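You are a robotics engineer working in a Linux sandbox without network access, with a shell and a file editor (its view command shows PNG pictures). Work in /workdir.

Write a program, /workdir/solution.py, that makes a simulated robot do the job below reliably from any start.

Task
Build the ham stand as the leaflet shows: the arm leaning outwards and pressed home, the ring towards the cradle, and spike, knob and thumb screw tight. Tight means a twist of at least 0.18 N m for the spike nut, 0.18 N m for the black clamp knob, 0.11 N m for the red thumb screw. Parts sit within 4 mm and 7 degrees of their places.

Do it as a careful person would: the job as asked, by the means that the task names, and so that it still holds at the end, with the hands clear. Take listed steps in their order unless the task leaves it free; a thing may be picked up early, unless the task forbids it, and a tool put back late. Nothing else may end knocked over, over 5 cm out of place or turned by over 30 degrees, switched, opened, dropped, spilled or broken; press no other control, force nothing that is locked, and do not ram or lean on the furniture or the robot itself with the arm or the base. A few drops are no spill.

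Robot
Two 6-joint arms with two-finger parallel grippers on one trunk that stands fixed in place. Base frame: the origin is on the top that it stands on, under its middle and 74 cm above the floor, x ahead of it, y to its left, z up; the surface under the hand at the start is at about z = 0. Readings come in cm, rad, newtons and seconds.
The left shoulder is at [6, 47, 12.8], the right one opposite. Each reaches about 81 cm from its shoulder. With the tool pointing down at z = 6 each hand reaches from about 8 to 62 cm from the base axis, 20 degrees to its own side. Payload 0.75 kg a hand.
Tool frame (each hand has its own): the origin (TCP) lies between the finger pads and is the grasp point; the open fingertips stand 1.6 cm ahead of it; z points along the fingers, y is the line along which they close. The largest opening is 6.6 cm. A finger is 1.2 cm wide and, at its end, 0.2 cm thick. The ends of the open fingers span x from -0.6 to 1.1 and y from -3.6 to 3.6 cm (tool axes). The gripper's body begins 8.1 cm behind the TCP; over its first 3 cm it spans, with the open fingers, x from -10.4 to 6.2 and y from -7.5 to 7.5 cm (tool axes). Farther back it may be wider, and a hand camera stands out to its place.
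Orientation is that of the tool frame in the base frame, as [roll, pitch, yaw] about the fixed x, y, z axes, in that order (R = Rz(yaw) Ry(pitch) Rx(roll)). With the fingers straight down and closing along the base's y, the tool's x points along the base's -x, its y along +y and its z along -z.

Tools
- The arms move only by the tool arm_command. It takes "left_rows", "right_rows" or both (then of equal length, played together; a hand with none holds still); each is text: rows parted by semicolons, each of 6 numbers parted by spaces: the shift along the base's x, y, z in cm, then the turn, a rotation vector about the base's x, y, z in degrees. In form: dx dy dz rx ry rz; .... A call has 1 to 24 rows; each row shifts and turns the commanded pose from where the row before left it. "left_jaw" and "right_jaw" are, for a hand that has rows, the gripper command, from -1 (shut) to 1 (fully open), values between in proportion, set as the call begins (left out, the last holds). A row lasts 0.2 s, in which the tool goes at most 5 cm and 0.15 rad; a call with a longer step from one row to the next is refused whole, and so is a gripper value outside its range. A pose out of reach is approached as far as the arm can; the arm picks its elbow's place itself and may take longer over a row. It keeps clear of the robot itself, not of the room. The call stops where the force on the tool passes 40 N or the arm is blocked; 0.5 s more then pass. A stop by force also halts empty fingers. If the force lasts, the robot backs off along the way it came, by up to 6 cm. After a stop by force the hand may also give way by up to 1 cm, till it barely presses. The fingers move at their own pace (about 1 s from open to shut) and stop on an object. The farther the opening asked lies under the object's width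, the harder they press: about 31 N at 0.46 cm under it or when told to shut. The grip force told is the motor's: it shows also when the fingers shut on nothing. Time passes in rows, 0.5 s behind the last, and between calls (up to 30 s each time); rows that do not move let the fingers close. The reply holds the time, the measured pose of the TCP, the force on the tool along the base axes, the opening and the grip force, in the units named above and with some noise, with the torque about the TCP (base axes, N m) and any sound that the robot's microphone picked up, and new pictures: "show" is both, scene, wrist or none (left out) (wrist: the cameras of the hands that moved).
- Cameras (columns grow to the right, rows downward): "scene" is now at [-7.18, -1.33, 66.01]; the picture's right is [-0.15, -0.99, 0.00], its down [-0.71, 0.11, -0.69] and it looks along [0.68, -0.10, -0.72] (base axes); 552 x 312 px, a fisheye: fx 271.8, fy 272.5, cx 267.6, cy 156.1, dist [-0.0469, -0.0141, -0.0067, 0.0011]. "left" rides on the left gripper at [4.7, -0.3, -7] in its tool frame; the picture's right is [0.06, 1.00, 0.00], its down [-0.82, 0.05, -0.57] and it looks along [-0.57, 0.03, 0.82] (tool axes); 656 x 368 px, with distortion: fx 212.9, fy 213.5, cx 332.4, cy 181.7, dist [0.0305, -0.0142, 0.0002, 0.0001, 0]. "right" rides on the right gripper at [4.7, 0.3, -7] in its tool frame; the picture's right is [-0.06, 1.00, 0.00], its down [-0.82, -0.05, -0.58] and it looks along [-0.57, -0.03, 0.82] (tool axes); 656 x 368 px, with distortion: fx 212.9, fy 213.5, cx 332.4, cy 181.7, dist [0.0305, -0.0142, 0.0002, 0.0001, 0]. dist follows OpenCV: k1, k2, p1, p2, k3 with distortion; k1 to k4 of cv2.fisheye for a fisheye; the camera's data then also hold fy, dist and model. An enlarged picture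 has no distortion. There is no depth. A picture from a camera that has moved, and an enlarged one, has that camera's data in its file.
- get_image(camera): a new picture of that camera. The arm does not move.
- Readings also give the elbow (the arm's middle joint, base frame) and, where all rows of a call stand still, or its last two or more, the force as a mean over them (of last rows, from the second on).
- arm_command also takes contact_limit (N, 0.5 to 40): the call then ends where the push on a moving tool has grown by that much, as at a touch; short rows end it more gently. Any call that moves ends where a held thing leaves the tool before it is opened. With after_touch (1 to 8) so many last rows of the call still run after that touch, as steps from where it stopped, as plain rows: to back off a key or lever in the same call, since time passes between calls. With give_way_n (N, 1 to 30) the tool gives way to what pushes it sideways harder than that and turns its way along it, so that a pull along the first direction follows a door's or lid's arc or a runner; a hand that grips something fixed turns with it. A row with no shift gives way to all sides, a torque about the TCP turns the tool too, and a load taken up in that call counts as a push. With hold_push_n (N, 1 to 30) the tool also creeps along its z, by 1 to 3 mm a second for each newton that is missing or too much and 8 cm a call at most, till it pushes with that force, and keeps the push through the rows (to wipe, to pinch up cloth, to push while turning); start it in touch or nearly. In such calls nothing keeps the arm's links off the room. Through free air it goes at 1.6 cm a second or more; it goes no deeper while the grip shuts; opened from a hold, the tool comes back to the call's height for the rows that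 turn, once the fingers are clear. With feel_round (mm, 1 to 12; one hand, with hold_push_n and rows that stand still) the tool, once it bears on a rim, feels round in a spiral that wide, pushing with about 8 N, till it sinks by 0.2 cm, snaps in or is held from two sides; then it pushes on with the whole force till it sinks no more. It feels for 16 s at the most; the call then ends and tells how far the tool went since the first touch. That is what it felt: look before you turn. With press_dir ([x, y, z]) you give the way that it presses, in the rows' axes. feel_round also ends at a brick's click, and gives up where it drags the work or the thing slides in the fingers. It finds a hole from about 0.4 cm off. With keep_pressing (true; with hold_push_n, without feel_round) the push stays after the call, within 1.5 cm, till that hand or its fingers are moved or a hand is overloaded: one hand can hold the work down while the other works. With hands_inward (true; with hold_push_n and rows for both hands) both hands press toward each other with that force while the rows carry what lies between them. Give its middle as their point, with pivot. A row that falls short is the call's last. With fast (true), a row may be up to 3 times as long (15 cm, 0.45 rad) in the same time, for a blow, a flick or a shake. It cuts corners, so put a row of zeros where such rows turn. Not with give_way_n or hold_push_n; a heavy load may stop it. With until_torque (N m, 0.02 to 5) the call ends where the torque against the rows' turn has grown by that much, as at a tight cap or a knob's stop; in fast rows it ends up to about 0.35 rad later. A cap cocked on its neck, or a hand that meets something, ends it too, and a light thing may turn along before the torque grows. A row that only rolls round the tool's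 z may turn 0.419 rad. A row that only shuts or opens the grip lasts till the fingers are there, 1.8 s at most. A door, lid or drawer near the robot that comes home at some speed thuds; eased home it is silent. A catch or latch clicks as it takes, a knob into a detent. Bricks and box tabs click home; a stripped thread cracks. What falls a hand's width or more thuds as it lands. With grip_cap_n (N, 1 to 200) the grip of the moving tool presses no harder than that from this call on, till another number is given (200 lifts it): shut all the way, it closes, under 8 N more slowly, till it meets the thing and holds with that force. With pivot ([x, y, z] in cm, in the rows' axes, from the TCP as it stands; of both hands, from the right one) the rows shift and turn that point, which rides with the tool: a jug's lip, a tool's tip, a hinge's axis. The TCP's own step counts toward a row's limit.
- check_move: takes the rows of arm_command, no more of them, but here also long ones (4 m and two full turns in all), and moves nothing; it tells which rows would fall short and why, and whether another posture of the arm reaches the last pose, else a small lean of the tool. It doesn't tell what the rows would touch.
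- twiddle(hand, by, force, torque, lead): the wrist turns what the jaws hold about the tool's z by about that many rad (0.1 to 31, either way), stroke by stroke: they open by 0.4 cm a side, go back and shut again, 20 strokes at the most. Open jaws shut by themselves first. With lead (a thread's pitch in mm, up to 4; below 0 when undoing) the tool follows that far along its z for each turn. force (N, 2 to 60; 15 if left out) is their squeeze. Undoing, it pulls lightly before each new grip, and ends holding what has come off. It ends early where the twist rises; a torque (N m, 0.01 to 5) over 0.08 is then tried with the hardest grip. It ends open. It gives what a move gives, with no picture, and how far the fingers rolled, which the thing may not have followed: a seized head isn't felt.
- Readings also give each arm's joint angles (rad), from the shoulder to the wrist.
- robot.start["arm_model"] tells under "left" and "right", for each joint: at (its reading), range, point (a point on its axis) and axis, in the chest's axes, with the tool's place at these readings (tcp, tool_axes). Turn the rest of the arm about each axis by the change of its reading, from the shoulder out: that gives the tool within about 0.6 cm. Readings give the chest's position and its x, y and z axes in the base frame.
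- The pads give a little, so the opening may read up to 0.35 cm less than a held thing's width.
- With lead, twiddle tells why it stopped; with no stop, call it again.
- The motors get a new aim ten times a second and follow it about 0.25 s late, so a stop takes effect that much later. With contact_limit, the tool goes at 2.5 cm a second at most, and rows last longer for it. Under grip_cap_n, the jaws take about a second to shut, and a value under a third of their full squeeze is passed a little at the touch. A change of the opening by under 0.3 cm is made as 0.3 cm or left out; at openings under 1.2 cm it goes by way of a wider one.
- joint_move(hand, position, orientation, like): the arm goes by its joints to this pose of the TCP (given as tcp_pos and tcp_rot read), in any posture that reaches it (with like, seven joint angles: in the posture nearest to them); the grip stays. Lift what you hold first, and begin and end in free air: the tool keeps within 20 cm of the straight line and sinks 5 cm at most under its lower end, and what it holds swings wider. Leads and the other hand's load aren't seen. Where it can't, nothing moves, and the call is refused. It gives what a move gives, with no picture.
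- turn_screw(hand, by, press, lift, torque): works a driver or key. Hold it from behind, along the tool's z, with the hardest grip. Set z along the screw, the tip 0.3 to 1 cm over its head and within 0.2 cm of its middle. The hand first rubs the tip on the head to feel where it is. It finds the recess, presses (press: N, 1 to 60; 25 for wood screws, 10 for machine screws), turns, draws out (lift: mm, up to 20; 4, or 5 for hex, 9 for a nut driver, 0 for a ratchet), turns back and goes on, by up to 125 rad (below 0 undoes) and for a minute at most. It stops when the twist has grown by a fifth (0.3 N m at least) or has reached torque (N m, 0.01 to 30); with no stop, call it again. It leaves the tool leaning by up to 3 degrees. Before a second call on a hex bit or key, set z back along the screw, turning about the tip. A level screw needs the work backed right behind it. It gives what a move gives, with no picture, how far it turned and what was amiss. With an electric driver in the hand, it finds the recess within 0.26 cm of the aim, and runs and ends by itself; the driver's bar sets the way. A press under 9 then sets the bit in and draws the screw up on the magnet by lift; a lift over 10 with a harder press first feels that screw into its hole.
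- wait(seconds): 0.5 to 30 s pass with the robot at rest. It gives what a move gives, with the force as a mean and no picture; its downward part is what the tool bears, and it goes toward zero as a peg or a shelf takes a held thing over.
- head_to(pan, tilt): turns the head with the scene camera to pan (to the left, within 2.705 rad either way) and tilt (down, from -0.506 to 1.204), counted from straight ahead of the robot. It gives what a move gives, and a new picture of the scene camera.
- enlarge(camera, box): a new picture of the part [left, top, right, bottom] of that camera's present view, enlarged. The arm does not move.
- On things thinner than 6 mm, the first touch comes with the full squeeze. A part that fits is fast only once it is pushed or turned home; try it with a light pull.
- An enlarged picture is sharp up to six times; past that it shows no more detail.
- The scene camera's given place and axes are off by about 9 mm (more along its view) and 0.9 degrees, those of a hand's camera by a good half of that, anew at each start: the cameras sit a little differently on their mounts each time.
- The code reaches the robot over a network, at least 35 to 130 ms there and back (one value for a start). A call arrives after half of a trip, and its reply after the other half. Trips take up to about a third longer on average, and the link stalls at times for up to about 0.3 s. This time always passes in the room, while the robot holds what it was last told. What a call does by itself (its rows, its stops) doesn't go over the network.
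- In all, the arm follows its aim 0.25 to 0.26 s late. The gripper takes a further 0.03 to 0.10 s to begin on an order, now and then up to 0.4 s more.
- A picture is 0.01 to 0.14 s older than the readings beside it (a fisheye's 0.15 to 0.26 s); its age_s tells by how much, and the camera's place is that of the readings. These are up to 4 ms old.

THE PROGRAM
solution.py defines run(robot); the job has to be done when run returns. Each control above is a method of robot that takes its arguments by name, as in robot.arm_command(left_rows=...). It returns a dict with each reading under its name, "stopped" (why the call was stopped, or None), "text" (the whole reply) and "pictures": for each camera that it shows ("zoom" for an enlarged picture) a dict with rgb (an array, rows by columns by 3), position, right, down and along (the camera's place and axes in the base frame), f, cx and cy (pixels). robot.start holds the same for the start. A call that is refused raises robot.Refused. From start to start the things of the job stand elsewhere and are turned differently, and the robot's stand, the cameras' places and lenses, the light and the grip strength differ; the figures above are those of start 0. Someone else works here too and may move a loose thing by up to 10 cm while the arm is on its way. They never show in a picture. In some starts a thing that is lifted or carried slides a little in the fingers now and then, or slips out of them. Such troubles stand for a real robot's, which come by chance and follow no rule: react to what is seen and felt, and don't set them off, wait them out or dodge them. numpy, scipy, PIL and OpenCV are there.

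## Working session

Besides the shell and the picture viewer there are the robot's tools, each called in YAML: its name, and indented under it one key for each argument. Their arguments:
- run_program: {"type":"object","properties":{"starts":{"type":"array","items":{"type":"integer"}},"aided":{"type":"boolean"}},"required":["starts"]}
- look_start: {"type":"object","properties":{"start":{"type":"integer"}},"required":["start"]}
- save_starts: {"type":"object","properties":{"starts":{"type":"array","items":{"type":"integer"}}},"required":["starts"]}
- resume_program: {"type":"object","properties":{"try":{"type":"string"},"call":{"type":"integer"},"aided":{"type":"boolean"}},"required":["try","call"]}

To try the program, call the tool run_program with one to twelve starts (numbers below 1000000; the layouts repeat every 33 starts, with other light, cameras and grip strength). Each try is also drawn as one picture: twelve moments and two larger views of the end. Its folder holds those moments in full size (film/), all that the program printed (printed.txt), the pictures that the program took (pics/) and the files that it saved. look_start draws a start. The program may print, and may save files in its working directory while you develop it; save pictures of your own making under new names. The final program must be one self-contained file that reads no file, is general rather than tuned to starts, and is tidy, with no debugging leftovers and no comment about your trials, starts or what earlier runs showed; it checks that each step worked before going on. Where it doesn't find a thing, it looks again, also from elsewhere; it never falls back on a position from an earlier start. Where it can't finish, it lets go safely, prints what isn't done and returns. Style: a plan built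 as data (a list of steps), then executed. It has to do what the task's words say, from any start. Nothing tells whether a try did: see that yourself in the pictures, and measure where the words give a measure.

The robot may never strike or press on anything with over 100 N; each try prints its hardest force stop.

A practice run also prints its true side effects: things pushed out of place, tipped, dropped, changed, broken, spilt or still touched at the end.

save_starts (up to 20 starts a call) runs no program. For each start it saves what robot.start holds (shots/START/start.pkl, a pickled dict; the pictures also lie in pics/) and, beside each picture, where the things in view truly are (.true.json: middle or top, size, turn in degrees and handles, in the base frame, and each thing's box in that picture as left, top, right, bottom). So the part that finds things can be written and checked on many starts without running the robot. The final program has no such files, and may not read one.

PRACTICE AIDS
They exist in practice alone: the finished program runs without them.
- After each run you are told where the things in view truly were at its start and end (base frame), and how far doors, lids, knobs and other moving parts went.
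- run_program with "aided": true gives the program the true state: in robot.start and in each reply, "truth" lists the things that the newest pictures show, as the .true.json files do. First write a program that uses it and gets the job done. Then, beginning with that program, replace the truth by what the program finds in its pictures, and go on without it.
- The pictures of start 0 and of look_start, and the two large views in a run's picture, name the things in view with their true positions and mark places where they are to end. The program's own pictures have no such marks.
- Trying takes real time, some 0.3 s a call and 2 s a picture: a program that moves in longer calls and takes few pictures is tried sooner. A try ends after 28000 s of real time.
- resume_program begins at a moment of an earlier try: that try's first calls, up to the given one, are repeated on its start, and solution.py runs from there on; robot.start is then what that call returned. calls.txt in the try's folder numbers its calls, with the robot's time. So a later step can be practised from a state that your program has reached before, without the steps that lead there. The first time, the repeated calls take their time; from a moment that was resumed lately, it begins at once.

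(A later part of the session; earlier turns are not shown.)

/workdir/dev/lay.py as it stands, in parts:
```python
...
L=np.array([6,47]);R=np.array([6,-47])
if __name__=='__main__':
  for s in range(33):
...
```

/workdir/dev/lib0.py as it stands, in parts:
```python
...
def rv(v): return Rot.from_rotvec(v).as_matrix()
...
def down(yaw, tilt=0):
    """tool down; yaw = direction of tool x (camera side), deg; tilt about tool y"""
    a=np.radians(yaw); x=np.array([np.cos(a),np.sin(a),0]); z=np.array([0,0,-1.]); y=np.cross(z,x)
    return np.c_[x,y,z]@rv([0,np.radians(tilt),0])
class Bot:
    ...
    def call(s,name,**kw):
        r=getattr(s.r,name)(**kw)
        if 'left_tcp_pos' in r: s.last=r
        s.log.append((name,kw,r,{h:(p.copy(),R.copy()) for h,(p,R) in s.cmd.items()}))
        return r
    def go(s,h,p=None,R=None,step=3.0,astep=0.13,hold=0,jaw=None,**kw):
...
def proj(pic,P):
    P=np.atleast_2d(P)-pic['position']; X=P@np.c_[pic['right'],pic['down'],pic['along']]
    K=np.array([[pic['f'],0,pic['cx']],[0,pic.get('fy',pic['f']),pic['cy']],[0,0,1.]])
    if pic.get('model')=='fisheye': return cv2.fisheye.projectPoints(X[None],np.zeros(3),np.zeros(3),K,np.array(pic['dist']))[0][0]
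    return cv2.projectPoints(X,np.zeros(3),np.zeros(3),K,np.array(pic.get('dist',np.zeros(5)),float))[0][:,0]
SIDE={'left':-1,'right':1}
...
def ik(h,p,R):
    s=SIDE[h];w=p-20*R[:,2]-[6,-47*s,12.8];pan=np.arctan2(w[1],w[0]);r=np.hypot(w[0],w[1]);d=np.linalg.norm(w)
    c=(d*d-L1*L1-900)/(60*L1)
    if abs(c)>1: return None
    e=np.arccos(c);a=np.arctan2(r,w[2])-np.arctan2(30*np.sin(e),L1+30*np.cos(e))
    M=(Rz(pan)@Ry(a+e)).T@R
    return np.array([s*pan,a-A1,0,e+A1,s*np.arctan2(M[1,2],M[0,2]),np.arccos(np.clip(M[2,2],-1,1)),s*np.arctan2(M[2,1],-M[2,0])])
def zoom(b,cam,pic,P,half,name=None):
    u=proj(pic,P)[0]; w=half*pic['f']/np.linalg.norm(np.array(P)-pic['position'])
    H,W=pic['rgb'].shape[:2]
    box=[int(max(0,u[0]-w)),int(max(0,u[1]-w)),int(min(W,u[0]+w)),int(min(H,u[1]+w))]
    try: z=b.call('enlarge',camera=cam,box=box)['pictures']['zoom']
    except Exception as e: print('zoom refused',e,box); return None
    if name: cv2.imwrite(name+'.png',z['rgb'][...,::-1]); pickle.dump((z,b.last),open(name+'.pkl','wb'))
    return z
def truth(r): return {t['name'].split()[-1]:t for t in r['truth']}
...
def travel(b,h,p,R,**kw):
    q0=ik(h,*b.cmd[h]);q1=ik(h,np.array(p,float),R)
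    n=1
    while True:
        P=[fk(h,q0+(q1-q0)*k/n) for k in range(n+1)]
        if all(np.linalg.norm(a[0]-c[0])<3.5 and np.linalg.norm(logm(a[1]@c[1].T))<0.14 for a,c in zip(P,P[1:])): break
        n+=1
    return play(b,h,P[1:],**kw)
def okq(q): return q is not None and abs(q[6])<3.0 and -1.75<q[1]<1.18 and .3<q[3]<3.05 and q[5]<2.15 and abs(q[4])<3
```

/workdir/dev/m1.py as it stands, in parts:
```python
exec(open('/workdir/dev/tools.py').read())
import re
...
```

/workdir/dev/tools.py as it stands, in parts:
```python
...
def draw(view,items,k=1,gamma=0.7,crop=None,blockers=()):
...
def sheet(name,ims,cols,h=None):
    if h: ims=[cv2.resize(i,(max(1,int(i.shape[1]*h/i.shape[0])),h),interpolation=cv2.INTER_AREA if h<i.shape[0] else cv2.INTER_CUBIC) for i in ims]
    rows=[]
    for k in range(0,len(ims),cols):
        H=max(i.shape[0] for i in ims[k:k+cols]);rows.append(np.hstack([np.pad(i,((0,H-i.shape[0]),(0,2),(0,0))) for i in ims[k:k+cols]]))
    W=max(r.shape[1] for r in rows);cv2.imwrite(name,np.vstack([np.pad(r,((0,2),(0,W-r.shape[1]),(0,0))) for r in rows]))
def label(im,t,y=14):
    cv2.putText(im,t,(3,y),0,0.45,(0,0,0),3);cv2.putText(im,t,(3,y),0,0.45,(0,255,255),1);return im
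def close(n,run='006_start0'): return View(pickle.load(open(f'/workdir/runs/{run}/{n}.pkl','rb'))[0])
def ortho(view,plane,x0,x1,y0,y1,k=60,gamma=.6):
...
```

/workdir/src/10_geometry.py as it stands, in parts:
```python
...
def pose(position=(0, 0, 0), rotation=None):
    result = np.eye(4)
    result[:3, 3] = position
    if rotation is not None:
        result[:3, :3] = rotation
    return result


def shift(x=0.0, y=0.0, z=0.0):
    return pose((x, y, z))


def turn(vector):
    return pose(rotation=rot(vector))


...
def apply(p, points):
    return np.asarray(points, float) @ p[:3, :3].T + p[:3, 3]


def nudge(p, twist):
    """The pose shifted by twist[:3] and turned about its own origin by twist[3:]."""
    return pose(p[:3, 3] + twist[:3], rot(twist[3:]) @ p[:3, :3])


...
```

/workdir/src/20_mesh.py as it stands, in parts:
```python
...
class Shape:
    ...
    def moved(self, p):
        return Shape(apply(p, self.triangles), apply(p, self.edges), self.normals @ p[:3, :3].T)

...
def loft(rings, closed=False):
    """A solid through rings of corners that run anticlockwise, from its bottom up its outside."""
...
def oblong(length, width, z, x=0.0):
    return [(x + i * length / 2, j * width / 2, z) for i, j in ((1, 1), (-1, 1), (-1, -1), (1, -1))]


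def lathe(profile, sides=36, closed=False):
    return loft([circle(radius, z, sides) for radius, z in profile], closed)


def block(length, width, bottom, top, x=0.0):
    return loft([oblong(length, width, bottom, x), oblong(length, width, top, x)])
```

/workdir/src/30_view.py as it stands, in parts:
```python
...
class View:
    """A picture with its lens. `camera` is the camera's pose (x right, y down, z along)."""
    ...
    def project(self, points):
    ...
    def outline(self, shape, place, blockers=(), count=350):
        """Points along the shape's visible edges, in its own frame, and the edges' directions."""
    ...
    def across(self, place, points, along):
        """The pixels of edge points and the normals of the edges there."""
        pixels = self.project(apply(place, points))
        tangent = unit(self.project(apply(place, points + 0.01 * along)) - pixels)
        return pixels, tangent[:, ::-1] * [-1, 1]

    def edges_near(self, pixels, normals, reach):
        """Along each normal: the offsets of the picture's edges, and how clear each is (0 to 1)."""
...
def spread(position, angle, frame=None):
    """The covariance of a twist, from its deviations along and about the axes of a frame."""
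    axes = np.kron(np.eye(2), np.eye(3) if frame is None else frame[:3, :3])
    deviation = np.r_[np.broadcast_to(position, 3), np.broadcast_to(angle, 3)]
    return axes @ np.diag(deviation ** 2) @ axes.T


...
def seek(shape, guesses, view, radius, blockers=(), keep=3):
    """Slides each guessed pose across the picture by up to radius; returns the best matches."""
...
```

View /workdir/tmp/b.png

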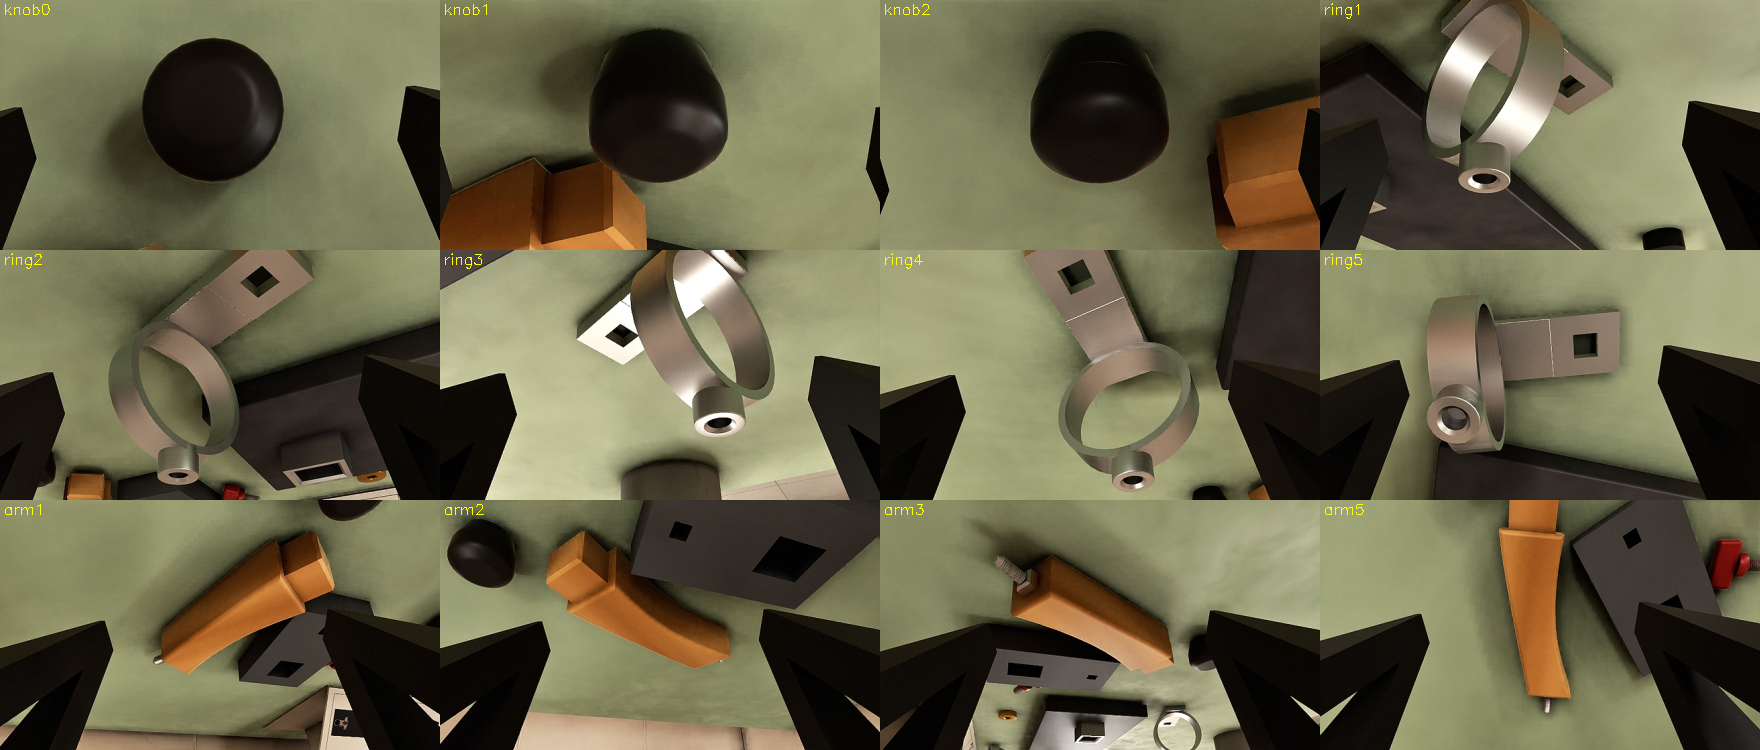

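```bash
cd /workdir; cat > dev/shapefit.py <<'E'
exec(open('/workdir/dev/tools.py').read())
import os
def cradle(p):
    s=loft([oblong(5,2*p['half'],0),oblong(5,2*p['half'],p['t']),oblong(p['hole'],p['hole'],p['t']),oblong(p['hole'],p['hole'],0)],True)
    w=block(5,p['L'],-p['tw'],0).moved(shift(0,p['y0'],p['z0'])@turn(X*p['a'])@shift(0,p['L']/2,0))
    return s+w+w.moved(turn(Z*np.pi))
def arm(p):
    s=loft([oblong(p['tl']-2*p['c'],p['tw']-2*p['c'],-p['th']),oblong(p['tl'],p['tw'],p['c']-p['th']),oblong(p['tl'],p['tw'],0)])
    r=[]
    for t in np.linspace(0,1,11):
        lo=p['a0']*(1-t)+p['a1']*t+p['a2']*4*t*(1-t);hi=p['b0']*(1-t)+p['b1']*t+p['b2']*4*t*(1-t)
        r.append(oblong(hi-lo,p['w'],t*p['H'],(hi+lo)/2))
    top=17.2-p['th']
    return s+loft(r)+(block(p['n'],p['n'],p['H'],p['H']+p['nh'])+lathe([(.4,p['H']+p['nh']),(.4,top-.3),(.22,top)],16)).moved(shift(p['sx']))
def ring(p):
    s=loft([oblong(8.7,p['w'],0,p['cx']),oblong(8.7,p['w'],p['t'],p['cx']),oblong(p['hole'],p['hole'],p['t']),oblong(p['hole'],p['hole'],0)],True)
    b=lathe([(3.5,-p['b']),(3.5,p['b']),(p['ri'],p['b']),(p['ri'],-p['b'])],36,True).moved(shift(p['rx'],0,p['rz'])@turn(Y*np.pi/2))
    return s+b+lathe([(p['br'],p['rz']+3.3),(p['br'],p['top']),(p['ch'],p['top']),(p['hr'],p['top']-p['ch']+p['hr']),(p['hr'],p['rz']+3.3)],24,True).moved(shift(p['rx']))
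def stud(p):
    return block(p['n'],p['n'],p['H'],p['s'])+lathe([(p['r'],p['s']),(p['r'],6.5-p['c']),(p['tip'],6.5)],20)
def socket(p):
    return loft([oblong(p['l'],p['w'],p['H']),oblong(p['l'],p['w'],p['top']),oblong(p['il']+2*p['c'],p['iw']+2*p['c'],p['top']),oblong(p['il'],p['iw'],p['top']-p['cz']),oblong(p['il'],p['iw'],p['H'])],True)
def base(p): return block(38,15,0,p['H'])+stud(p).moved(shift(p['x0']))+socket(p).moved(shift(p['x1']))
def screw(p):
    c=p['c'];l=3.4;w=p['w'];z0=p['z0']
    def ro(l,w,z): return [(i*(l/2-a),j*(w/2-b),z) for i,j,o in((1,1,1),(-1,1,-1),(-1,-1,1),(1,-1,-1)) for a,b in [(0,c),(c,0)][::o]]
    return loft([ro(l-c,w-c,z0),ro(l,w,z0+c),ro(l,w,p['top']-c),ro(l-c,w-c,p['top'])])+lathe([(p['cr'],p['z1']),(p['cr'],z0)],24)+lathe([(p['tip'],0),(p['r'],p['tc']),(p['r'],p['z1'])],16)
M={
'dish':(lambda p:lathe([(5.45,0),(5.45,p['h']),(p['ri'],p['h']),(p['ri'],p['t']),(p['r'],p['t']),(p['r'],0)],48,True),dict(h=1.9,ri=5.05,t=.3,r=.76)),
'spacer':(lambda p:lathe([(2.1,0),(2.1,p['h']),(p['c'],p['h']),(p['r'],p['h']-p['c']+p['r']),(p['r'],0)],36,True),dict(h=2.0,c=.87,r=.76)),
'washer':(lambda p:lathe([(1.35,0),(1.35,p['h']),(p['c'],p['h']),(p['r'],p['h']-p['c']+p['r']),(p['r'],0)],36,True),dict(h=.9,c=.55,r=.45)),
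'knob':(lambda p:lathe([(p['r0'],0),(p['r1'],p['z1']),(1.7,p['z2']),(1.7,p['z3']),(p['r4'],p['z4']),(p['r5'],p['h'])]),dict(r0=1.5,r1=1.6,z1=.9,z2=1.5,z3=2.1,r4=1.5,z4=2.55,r5=1.1,h=2.8)),
'nut':(lambda p:lathe([(p['c'],0),(1.28,0),(1.28,p['h']),(p['r'],p['h']),(p['tip'],p['top']),(0.001,p['top']),(0.001,1),(.4,1),(.4,.15)],24,True),dict(c=.55,h=1.6,r=.9,tip=.08,top=4.0)),
'cradle':(cradle,dict(half=2.4,t=.5,hole=1.06,L=5.,tw=.4,y0=2.35,z0=.5,a=.8)),
'arm':(arm,dict(tl=2.9,tw=2.3,th=2.0,c=.2,a0=-1.9,a1=.9,a2=-.3,b0=1.9,b1=4.5,b2=-.9,w=3.4,H=12.6,n=1.,nh=.5,sx=2.7)),
'ring':(ring,dict(w=3.,cx=-2.75,t=.6,hole=1.1,b=1.,ri=3.1,rx=-5.6,rz=4.0,br=.95,top=8.6,ch=.55,hr=.4)),
'screw':(screw,dict(c=.2,w=1.2,z0=2.5,top=4.,cr=.85,z1=1.8,tip=.22,r=.4,tc=.3)),
'holder':(lambda p:block(12,7,0,2.4)+loft([oblong(p['a']+.01,p['a']+.01,2.401,p['x0']),oblong(p['a'],p['a'],2.401,p['x0']),oblong(p['a'],p['a'],2.39,p['x0'])],True)+loft([oblong(p['b']+.01,p['b']+.01,2.401,p['x1']),oblong(p['b'],p['b'],2.401,p['x1']),oblong(p['b'],p['b'],2.39,p['x1'])],True),dict(a=2.8,b=1.,x0=-2.5,x1=3.5)),
'base':(base,dict(H=2.,n=1.,s=4.9,r=.4,c=.3,tip=.22,x0=-11.,x1=13.5,l=4.4,w=3.8,top=4.2,il=3.,iw=2.4,cz=.25)|{'c':.25}),
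}
def data(n):
    out=[]
    for run,s in(('006_start0',0),('008_start31',31)):
        T={t['name'].split()[-1]:t for t in json.load(open(f'/workdir/shots/{s}/pics/000_scene.true.json'))['things']}
        for nm in([n] if n!='base' else['stud','socket']):
          for f in sorted(glob.glob(f'/workdir/runs/{run}/{nm}?.pkl')):
            if n=='knob' and s==0: continue
            o=pickle.load(open(f,'rb'));t=T.get(n) or o[2]
            out.append((View(o[0]),t,f))
    return out
def init(n,S,v,t):
    c=np.array(t['centre']);y=t['yaw']*DEG
    if t['tilt']>45:
        G=[pose(c,rot(Z*y)@rot(X*s*t['tilt']*DEG))@shift(*-S.centre) for s in(1,-1)]
        if n=='nut': G=[pose(c,rot(Z*a)@rot(X*np.pi/2))@shift(*-S.centre) for a in np.arange(0,6.28,.15)]
    else: G=[pose(c,rot(Z*y))@shift(*-S.centre)]
    e=v.eye
    G=[shift(*e)@turn(w*DEG)@shift(*-e)@g for g in G for w in ([v.camera[:3,2]*a for a in(-4,0,4)] if n!='nut' else [0*Z])]
    best=[fit(S,g,spread(.8,4*DEG),[v],reach=8) for g in seek(S,G,v,2.5,keep=2)]
    return max(best,key=lambda b:b[2])
def run(n,fixed=(),iters=8,**over):
    fn,p=M[n];p=dict(p,**over);S=fn(p);D=data(n);P=[]
    for v,t,f in D:
        q,c,s=init(n,S,v,t);P.append(q)
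    keys=[k for k in p if k not in fixed]
    for it,width in enumerate(np.geomspace(6,1.,iters).tolist()+[1.]*4):
        S=fn(p);Sd=[fn(dict(p,**{k:p[k]+1e-4})) for k in keys];nk=len(keys);N=nk+6*len(D)
        A=np.diag([1/.2**2]*nk+([1/.5**2]*3+[1/.05**2]*3)*len(D));bb=np.zeros(N);sup=[]
        for i,(v,t,f) in enumerate(D):
            pts,al=v.outline(S,P[i],count=700)
            if len(pts)<10: sup.append(0);continue
            E=S.edges;d=E[:,1]-E[:,0];sh=np.clip(np.einsum('pek,ek->pe',pts[:,None]-E[None,:,0],d)/np.sum(d*d,1),0,1)
            idx=np.linalg.norm(E[None,:,0]+sh[...,None]*d-pts[:,None],axis=2).argmin(1);sh=sh[np.arange(len(pts)),idx][:,None]
            px,nr=v.across(P[i],pts,al);off,cl=v.edges_near(px,nr,int(2.5*width)+1)
            w=cl*np.exp(-.5*(off/width)**2);sup.append((cl*(abs(off)<1.5)).max(1).mean());w/=w.sum(1,keepdims=True)+.2
            W=apply(P[i],pts);sl=np.stack([np.sum((v.project(W+.01*a)-px)*nr,1)/.01 for a in np.eye(3)],1)
            J=np.zeros((len(pts),N));J[:,nk+6*i:nk+6*i+6]=np.c_[sl,np.cross(W-P[i][:3,3],sl)]
            for j,s2 in enumerate(Sd):
                if len(s2.edges)!=len(E): continue
                dp=(s2.edges[idx,0]*(1-sh)+s2.edges[idx,1]*sh-pts)/1e-4@P[i][:3,:3].T;J[:,j]=np.sum(dp*sl,1)
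            A+=.25/width**2*(J.T*w.sum(1))@J;bb+=.25/width**2*J.T@(w*off).sum(1)
        x=np.linalg.solve(A,bb)
        for j,k in enumerate(keys): p[k]+=x[j]
        P=[nudge(q,x[nk+6*i:nk+6*i+6]) for i,q in enumerate(P)]
    print(n,{k:round(float(v),3) for k,v in p.items()},np.round(sup,2));S=fn(p)
    pickle.dump((p,P),open(f'/workdir/tmp/fit_{n}.pkl','wb'))
    return [label(draw(v,[(S,q)],1,crop=12),os.path.basename(f)[:-4]) for (v,t,f),q in zip(D,P)]
if __name__=='__main__':
    ims=[]
    for n in sys.argv[1:]: r=run(n);ims+=r[:1]+r[1::2][:3]
    sheet('/workdir/tmp/a.png',ims,6,250)
E
time python3 dev/shapefit.py dish spacer washer knob nut cradle screw holder
```

```text
dish {'h': 1.574, 'ri': 5.113, 't': -0.273, 'r': 0.694} [0.5  0.67 0.45 0.72]
spacer {'h': 1.993, 'c': 0.876, 'r': 0.785} [0.91 0.85 0.83 0.84]
washer {'h': 0.835, 'c': 0.552, 'r': 0.465} [0.82]
knob {'r0': 1.313, 'r1': 1.558, 'z1': 0.817, 'z2': 1.295, 'z3': 2.179, 'r4': 1.58, 'z4': 2.409, 'r5': 1.131, 'h': 2.774} [0.65 0.68 0.72 0.76 0.63 0.62]
nut {'c': 0.528, 'h': 1.468, 'r': 0.894, 'tip': 0.119, 'top': 3.957} [0.7  0.63 0.74 0.63]
cradle {'half': 2.816, 't': 0.802, 'hole': 1.074, 'L': 4.663, 'tw': 0.407, 'y0': 2.818, 'z0': 0.783, 'a': 0.841} [0.84 0.79 0.85 0.71 0.75 0.71 0.76 0.78 0.8  0.7 ]
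screw {'c': 0.144, 'w': 0.989, 'z0': 2.551, 'top': 4.064, 'cr': 0.853, 'z1': 1.874, 'tip': 0.231, 'r': 0.391, 'tc': 0.232} [0.65 0.75 0.62 0.74 0.55 0.67]
holder {'a': 2.523, 'b': 0.899, 'x0': -2.799, 'x1': 3.292} [0.78 0.73 0.73 0.76]
real	0m9.594s
user	0m13.396s
sys	0m0.319s
```

View /workdir/tmp/a.png

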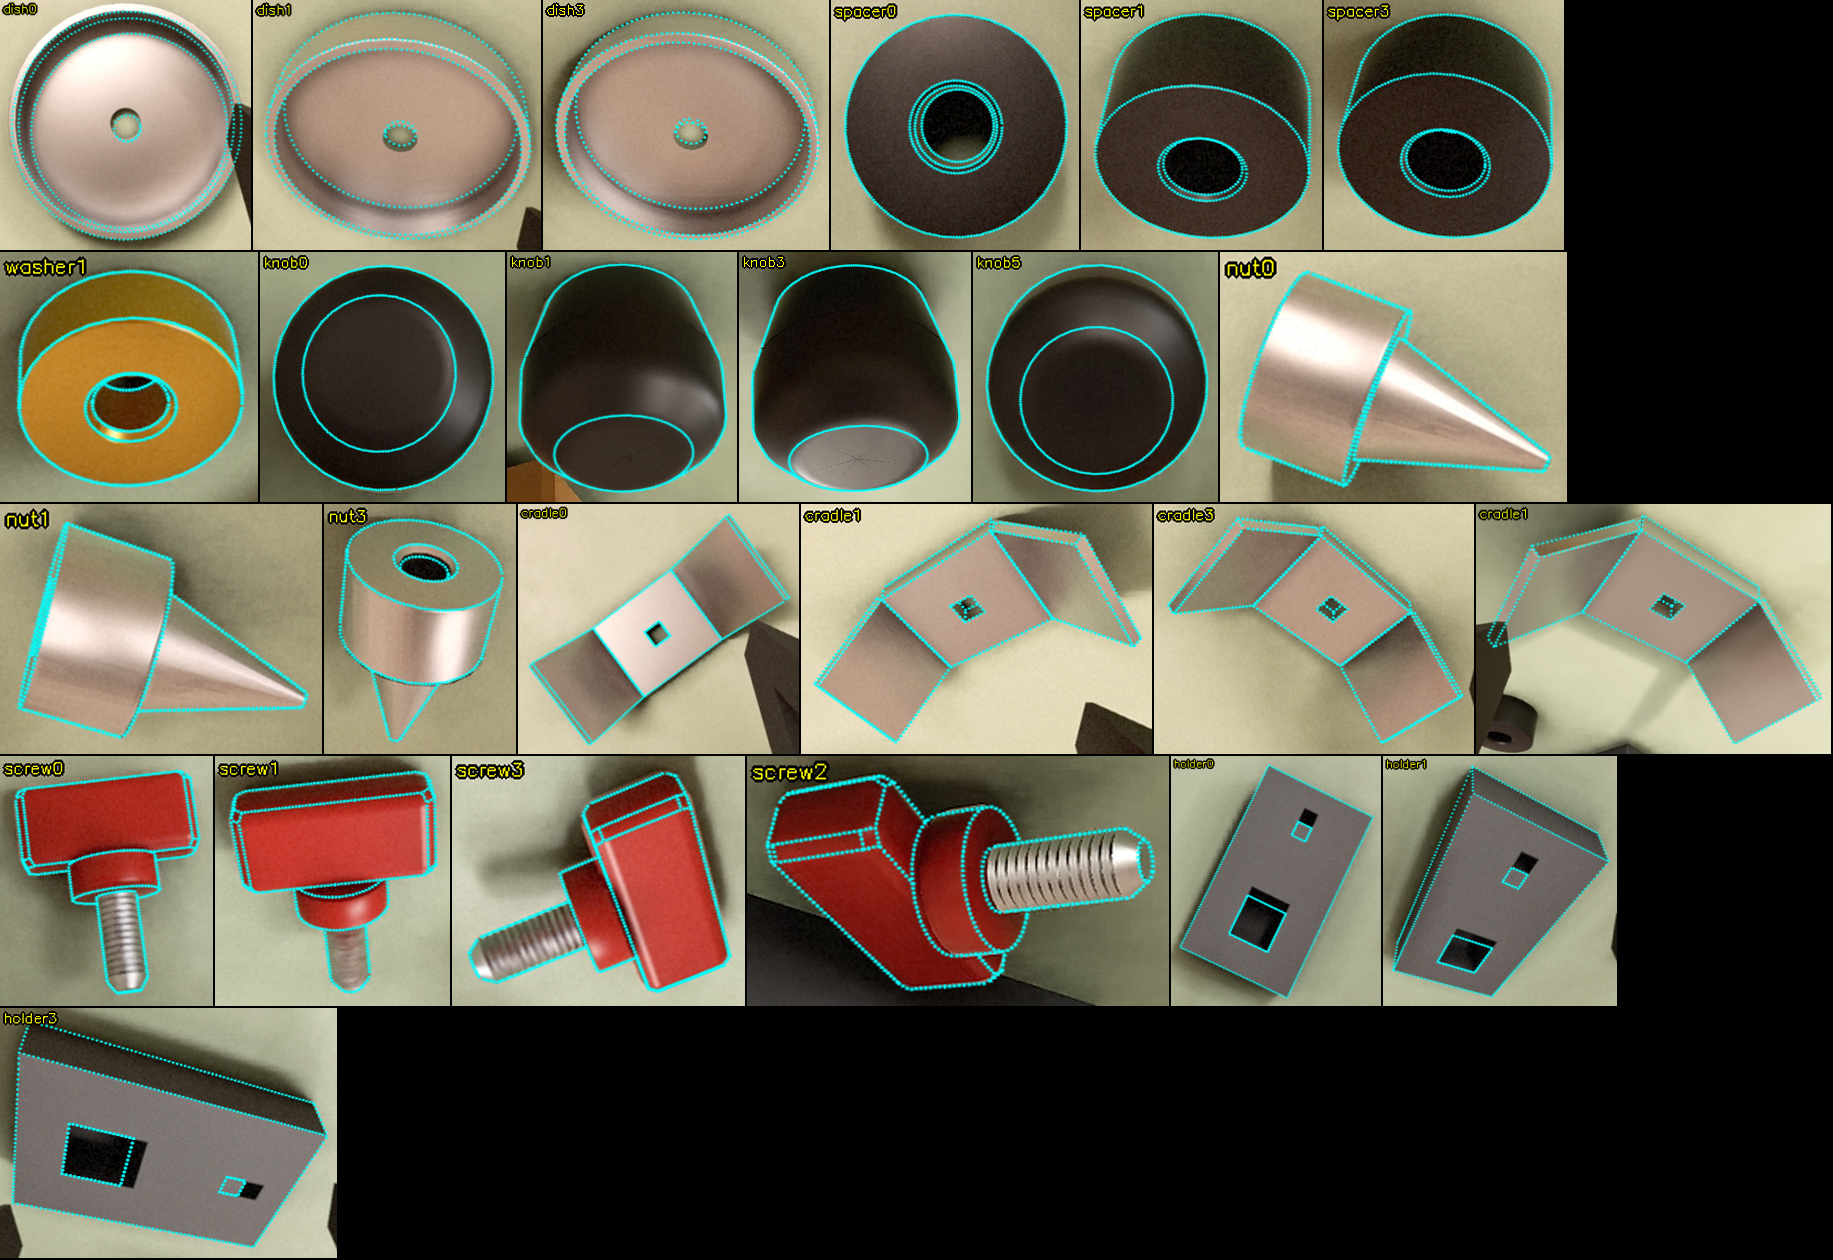

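```bash
cd /workdir; python3 - <<'E'
import re
s=open('dev/shapefit.py').read()
s=s.replace("lathe([(5.45,0),(5.45,p['h']),(p['ri'],p['h']),(p['ri'],p['t']),(p['r'],p['t']),(p['r'],0)],48,True),dict(h=1.9,ri=5.05,t=.3,r=.76)","lathe([(p['r0'],0),(5.45,p['h']),(p['ri'],p['h']),(p['rj'],p['t']),(p['r'],p['t']),(p['r'],0)],48,True),dict(h=1.9,ri=5.1,rj=4.8,r0=5.1,t=.3,r=.78)")
s=s.replace("dict(a=2.8,b=1.,x0=-2.5,x1=3.5)","dict(a=2.9,b=.95,x0=-2.5,x1=4.2)")
s=s.replace("ims+=r[:1]+r[1::2][:3]","ims+=r[:1]+r[1::2][:4]").replace("ims,6,250","ims,7,270")
open('dev/shapefit.py','w').write(s)
E
python3 dev/shapefit.py dish holder arm ring base
```

```text
dish {'h': 2.066, 'ri': 5.129, 'rj': 4.853, 'r0': 5.217, 't': 0.535, 'r': 0.786} [0.68 0.69 0.52 0.48]
holder {'a': 2.505, 'b': 0.915, 'x0': -2.453, 'x1': 4.206} [0.77 0.76 0.79 0.7 ]
arm {'tl': 3.039, 'tw': 2.396, 'th': 2.296, 'c': 0.207, 'a0': -2.113, 'a1': 0.719, 'a2': -0.129, 'b0': 2.094, 'b1': 4.344, 'b2': -0.934, 'w': 3.058, 'H': 12.323, 'n': 1.208, 'nh': 0.594, 'sx': 2.503} [0.82 0.82 0.78 0.75 0.86 0.8  0.81 0.88]
ring {'w': 3.208, 'cx': -2.55, 't': 0.611, 'hole': 1.265, 'b': 0.905, 'ri': 3.099, 'rx': -5.504, 'rz': 3.923, 'br': 0.945, 'top': 8.407, 'ch': 0.595, 'hr': 0.447} [0.68 0.72 0.79 0.8  0.74 0.83 0.77 0.79]
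base {'H': 1.914, 'n': 1.017, 's': 4.96, 'r': 0.383, 'c': 0.208, 'tip': 0.225, 'x0': -10.963, 'x1': 13.526, 'l': 4.281, 'w': 3.675, 'top': 4.152, 'il': 3.085, 'iw': 2.49, 'cz': 0.409} [0.59 0.75 0.65 0.69 0.66 0.78 0.8  0.63 0.74 0.81 0.73 0.52 0.71 0.75 0.72 0.71]
```

View /workdir/tmp/a.png

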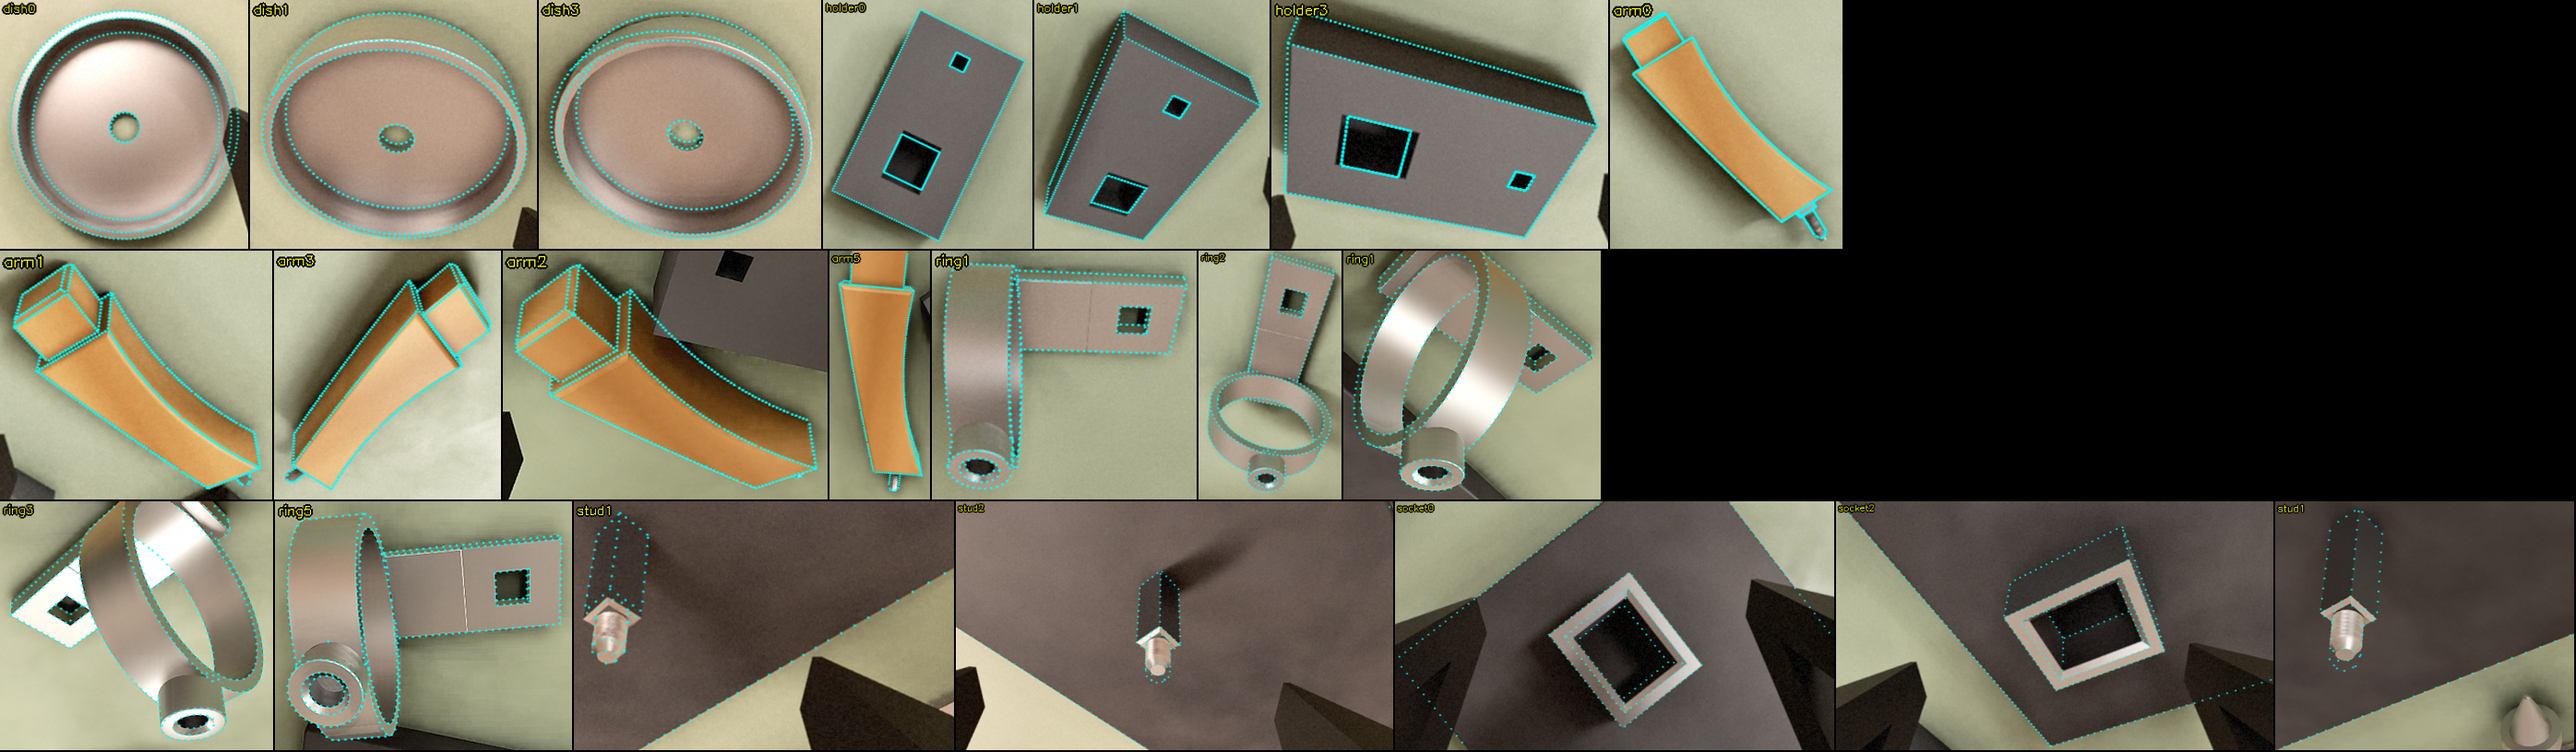

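```bash
cd /workdir
cat > dev/e6.py <<'E'
def run(robot):
    b=Bot(robot); D={}
    for h in('left','right'):
        s=SIDE[h];a=np.radians(-65*s)
        travel(b,h,[6+25*np.cos(a),-47*s+25*np.sin(a),25],down(np.degrees(a)+180))
    r=b.call('head_to',pan=0,tilt=1.05);pic=r['pictures']['scene'];T=truth(r);D['raw']=pic;D['truth']=T;D['reply']=r['text']
    D['tiles']=[]
    for y in(-48,-16,16,48):
        u=proj(pic,np.array([[x,y+dy,0.] for x in(2,66) for dy in(-14,14)]))
        lo=u.min(0);hi=u.max(0)
        D['tiles'].append(b.call('enlarge',camera='scene',box=[int(max(0,lo[0])),int(max(0,lo[1])),int(min(552,hi[0])),int(min(312,hi[1]))])['pictures']['zoom'])
    D['zoom']={}
    for n,t in T.items():
        if n!='leaflet': D['zoom'][n]=zoom(b,'scene',pic,t['centre'],max(11,max(t['size'])*.6+2))
    D['wrist']=[]
    if CAL:
        rng=np.random.default_rng(0);c=np.array(T['base']['centre'])
        for h in('left','right'):
            s=SIDE[h];home=b.cmd[h];n=0
            while n<18:
                p=np.r_[c[:2]+rng.uniform(-20,20,2),rng.uniform(13,30)];pan=np.degrees(np.arctan2(p[1]+47*s,p[0]-6))
                R=down(rng.uniform(0,360));R=rv(np.r_[rng.normal(0,.35 if n%2 else 0,2),0])@R;q=ik(h,p,R)
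                if not okq(q) or q[5]<.4 or p[0]>40 or p[0]<18 or R[2,2]>-.7: continue
                e=p+R@[4.7,0,-7];X=(c-e)@R;d=X@[-.57,0,.82]
                if d<12 or abs(X[1]/d)>.5 or not -.4<X@[-.82,0,-.57]/d<0.05: continue
                b.go(h,b.cmd[h][0]*[1,1,0]+[0,0,max(20,b.cmd[h][0][2])])
                travel(b,h,p*[1,1,0]+[0,0,max(20,p[2])],R);r=b.go(h,p,hold=2,show='wrist');D['wrist'].append((h,r,b.cmd[h]));n+=1
            b.go(h,b.cmd[h][0]*[1,1,0]+[0,0,max(20,b.cmd[h][0][2])]);travel(b,h,*home)
    pickle.dump(D,open('survey.pkl','wb'))
E
(cat dev/lib0.py; echo CAL=1; cat dev/e6.py) > solution.py
```

```text
(no output)
```

run_program:
  starts: [0,2,8]
  aided: true

```text
start 0: the program crashed; ended at 155 s after 86 calls; force stops 0; side effects: none; picture: runs/009_start0/film.png
truly, at the start (base frame, cm): slate stand base middle [31.0, 0.0, 3.3], turned -90.0 degrees; steel drip dish middle [35.4, 31.3, 1.0], turned -131.0 degrees; black spacer middle [29.0, 43.5, 1.0], turned 88.0 degrees; steel ham cradle middle [5.4, 19.6, 2.1], turned -51.0 degrees; hoof ring middle [51.5, -40.6, 4.3], turned 94.0 degrees; thick brass washer middle [53.7, -15.0, 0.5], turned 120.0 degrees; spike nut middle [42.1, 44.1, 1.3], turned 69.0 degrees; wooden stand arm middle [21.5, -28.4, 1.7], turned 171.0 degrees; black clamp knob middle [36.4, -41.1, 1.4], turned 52.0 degrees; red thumb screw middle [10.0, -6.7, 0.9], turned 0.0 degrees; small parts holder middle [39.5, -30.0, 1.2], turned 180.0 degrees; leaflet middle [56.7, 10.4, 13.3], turned -86.0 degrees
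truly, at the end (base frame, cm): slate stand base middle [31.0, 0.0, 3.3], turned -90.0 degrees; steel drip dish middle [35.4, 31.3, 1.0], turned -131.0 degrees; black spacer middle [29.0, 43.5, 1.0], turned 88.0 degrees; steel ham cradle middle [5.4, 19.6, 2.1], turned -51.0 degrees; hoof ring middle [51.5, -40.6, 4.3], turned 94.0 degrees; thick brass washer middle [53.7, -15.0, 0.5], turned 120.0 degrees; spike nut middle [42.1, 44.1, 1.3], turned 69.0 degrees; wooden stand arm middle [21.5, -28.4, 1.7], turned 171.0 degrees; black clamp knob middle [36.4, -41.1, 1.4], turned 52.0 degrees; red thumb screw middle [10.0, -6.7, 0.9], turned 0.0 degrees; small parts holder middle [39.5, -30.0, 1.2], turned 180.0 degrees; leaflet middle [56.7, 10.4, 13.3], turned -86.0 degrees
Traceback (most recent call last):
  File "solution.py", line 112, in run
    travel(b,h,p*[1,1,0]+[0,0,max(20,p[2])],R);r=b.go(h,p,hold=2,show='wrist');D['wrist'].append((h,r,b.cmd[h]));n+=1
    ~~~~~~^^^^^^^^^^^^^^^^^^^^^^^^^^^^^^^^^^^^
  File "solution.py", line 80, in travel
    P=[fk(h,q0+(q1-q0)*k/n) for k in range(n+1)]
                ~~^~~
TypeError: unsupported operand type(s) for -: 'NoneType' and 'float'

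start 2: the program crashed; ended at 103 s after 68 calls; force stops 0; side effects: none; picture: runs/009_start2/film.png
truly, at the start (base frame, cm): slate stand base middle [34.6, 4.8, 3.3], turned 98.0 degrees; steel drip dish middle [49.5, 33.5, 1.0], turned 19.0 degrees; black spacer middle [36.5, 34.1, 1.0], turned 158.0 degrees; steel ham cradle middle [35.0, 50.5, 2.1], turned 44.0 degrees; hoof ring middle [30.5, -41.7, 4.3], turned -94.0 degrees; thick brass washer middle [13.3, -7.3, 0.5], turned 95.0 degrees; spike nut middle [7.0, 17.7, 1.3], turned -78.0 degrees; wooden stand arm middle [8.1, -22.7, 1.7], turned 20.0 degrees; black clamp knob middle [15.1, 0.9, 1.4], turned -120.0 degrees; red thumb screw middle [25.3, -25.7, 0.9], turned 13.0 degrees; small parts holder middle [39.5, -25.0, 1.2], turned 180.0 degrees; leaflet middle [58.6, 3.5, 13.3], turned -94.0 degrees
truly, at the end (base frame, cm): slate stand base middle [34.6, 4.8, 3.3], turned 98.0 degrees; steel drip dish middle [49.5, 33.5, 1.0], turned 19.0 degrees; black spacer middle [36.5, 34.1, 1.0], turned 158.0 degrees; steel ham cradle middle [35.0, 50.5, 2.1], turned 44.0 degrees; hoof ring middle [30.5, -41.7, 4.3], turned -94.0 degrees; thick brass washer middle [13.3, -7.3, 0.5], turned 95.0 degrees; spike nut middle [7.0, 17.7, 1.3], turned -78.0 degrees; wooden stand arm middle [8.1, -22.7, 1.7], turned 20.0 degrees; black clamp knob middle [15.1, 0.9, 1.4], turned -120.0 degrees; red thumb screw middle [25.3, -25.7, 0.9], turned 13.0 degrees; leaflet middle [58.6, 3.5, 13.3], turned -94.0 degrees
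Traceback (most recent call last):
  File "solution.py", line 112, in run
    travel(b,h,p*[1,1,0]+[0,0,max(20,p[2])],R);r=b.go(h,p,hold=2,show='wrist');D['wrist'].append((h,r,b.cmd[h]));n+=1
    ~~~~~~^^^^^^^^^^^^^^^^^^^^^^^^^^^^^^^^^^^^
  File "solution.py", line 80, in travel
    P=[fk(h,q0+(q1-q0)*k/n) for k in range(n+1)]
                ~~^~~
TypeError: unsupported operand type(s) for -: 'NoneType' and 'float'

start 8: the program crashed; ended at 128 s after 84 calls; force stops 0; side effects: none; picture: runs/009_start8/film.png
truly, at the start (base frame, cm): slate stand base middle [26.0, 0.0, 3.3], turned -90.0 degrees; steel drip dish middle [32.9, 30.2, 1.0], turned -88.0 degrees; black spacer middle [31.7, 44.1, 1.0], turned 86.0 degrees; steel ham cradle middle [0.5, 19.5, 2.1], turned 37.0 degrees; hoof ring middle [22.2, -48.4, 4.3], turned -127.0 degrees; thick brass washer middle [12.1, -24.3, 0.5], turned 120.0 degrees; spike nut middle [46.6, 27.5, 1.3], turned -82.0 degrees; wooden stand arm middle [39.1, -10.6, 1.7], turned 164.0 degrees; black clamp knob middle [47.1, -32.0, 1.4], turned -60.0 degrees; red thumb screw middle [44.8, -23.8, 0.9], turned -158.0 degrees; leaflet middle [56.1, 2.2, 13.3], turned -90.0 degrees; small parts holder middle [34.5, -30.0, 1.2], turned 180.0 degrees
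truly, at the end (base frame, cm): slate stand base middle [26.0, 0.0, 3.3], turned -90.0 degrees; steel drip dish middle [32.9, 30.2, 1.0], turned -88.0 degrees; black spacer middle [31.7, 44.1, 1.0], turned 86.0 degrees; steel ham cradle middle [0.5, 19.5, 2.1], turned 37.0 degrees; hoof ring middle [22.2, -48.4, 4.3], turned -127.0 degrees; thick brass washer middle [12.1, -24.3, 0.5], turned 120.0 degrees; spike nut middle [46.6, 27.5, 1.3], turned -82.0 degrees; wooden stand arm middle [39.1, -10.6, 1.7], turned 164.0 degrees; black clamp knob middle [47.1, -32.0, 1.4], turned -60.0 degrees; red thumb screw middle [44.8, -23.8, 0.9], turned -158.0 degrees; small parts holder middle [34.5, -30.0, 1.2], turned 180.0 degrees; leaflet middle [56.1, 2.2, 13.3], turned -90.0 degrees
Traceback (most recent call last):
  File "solution.py", line 112, in run
    travel(b,h,p*[1,1,0]+[0,0,max(20,p[2])],R);r=b.go(h,p,hold=2,show='wrist');D['wrist'].append((h,r,b.cmd[h]));n+=1
    ~~~~~~^^^^^^^^^^^^^^^^^^^^^^^^^^^^^^^^^^^^
  File "solution.py", line 80, in travel
    P=[fk(h,q0+(q1-q0)*k/n) for k in range(n+1)]
                ~~^~~
TypeError: unsupported operand type(s) for -: 'NoneType' and 'float'
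```

```bash
cd /workdir; ls runs; df -h . | tail -1
```

```text
003_start11
004_start0
005_start0
006_start0
007_start0
008_start31
009_start0
009_start2
009_start8
/dev/vda        252G  1.9G   80G   3% /
```

```bash
cd /workdir; rm -rf runs/009_*; sed -i 's/if not okq(q) or q\[5\]<.4 or/if not okq(q) or not okq(ik(h,p*[1,1,0]+[0,0,max(20,p[2])],R)) or q[5]<.4 or/' dev/e6.py; (cat dev/lib0.py; echo CAL=1; cat dev/e6.py) > solution.py
```

```text
(no output)
```

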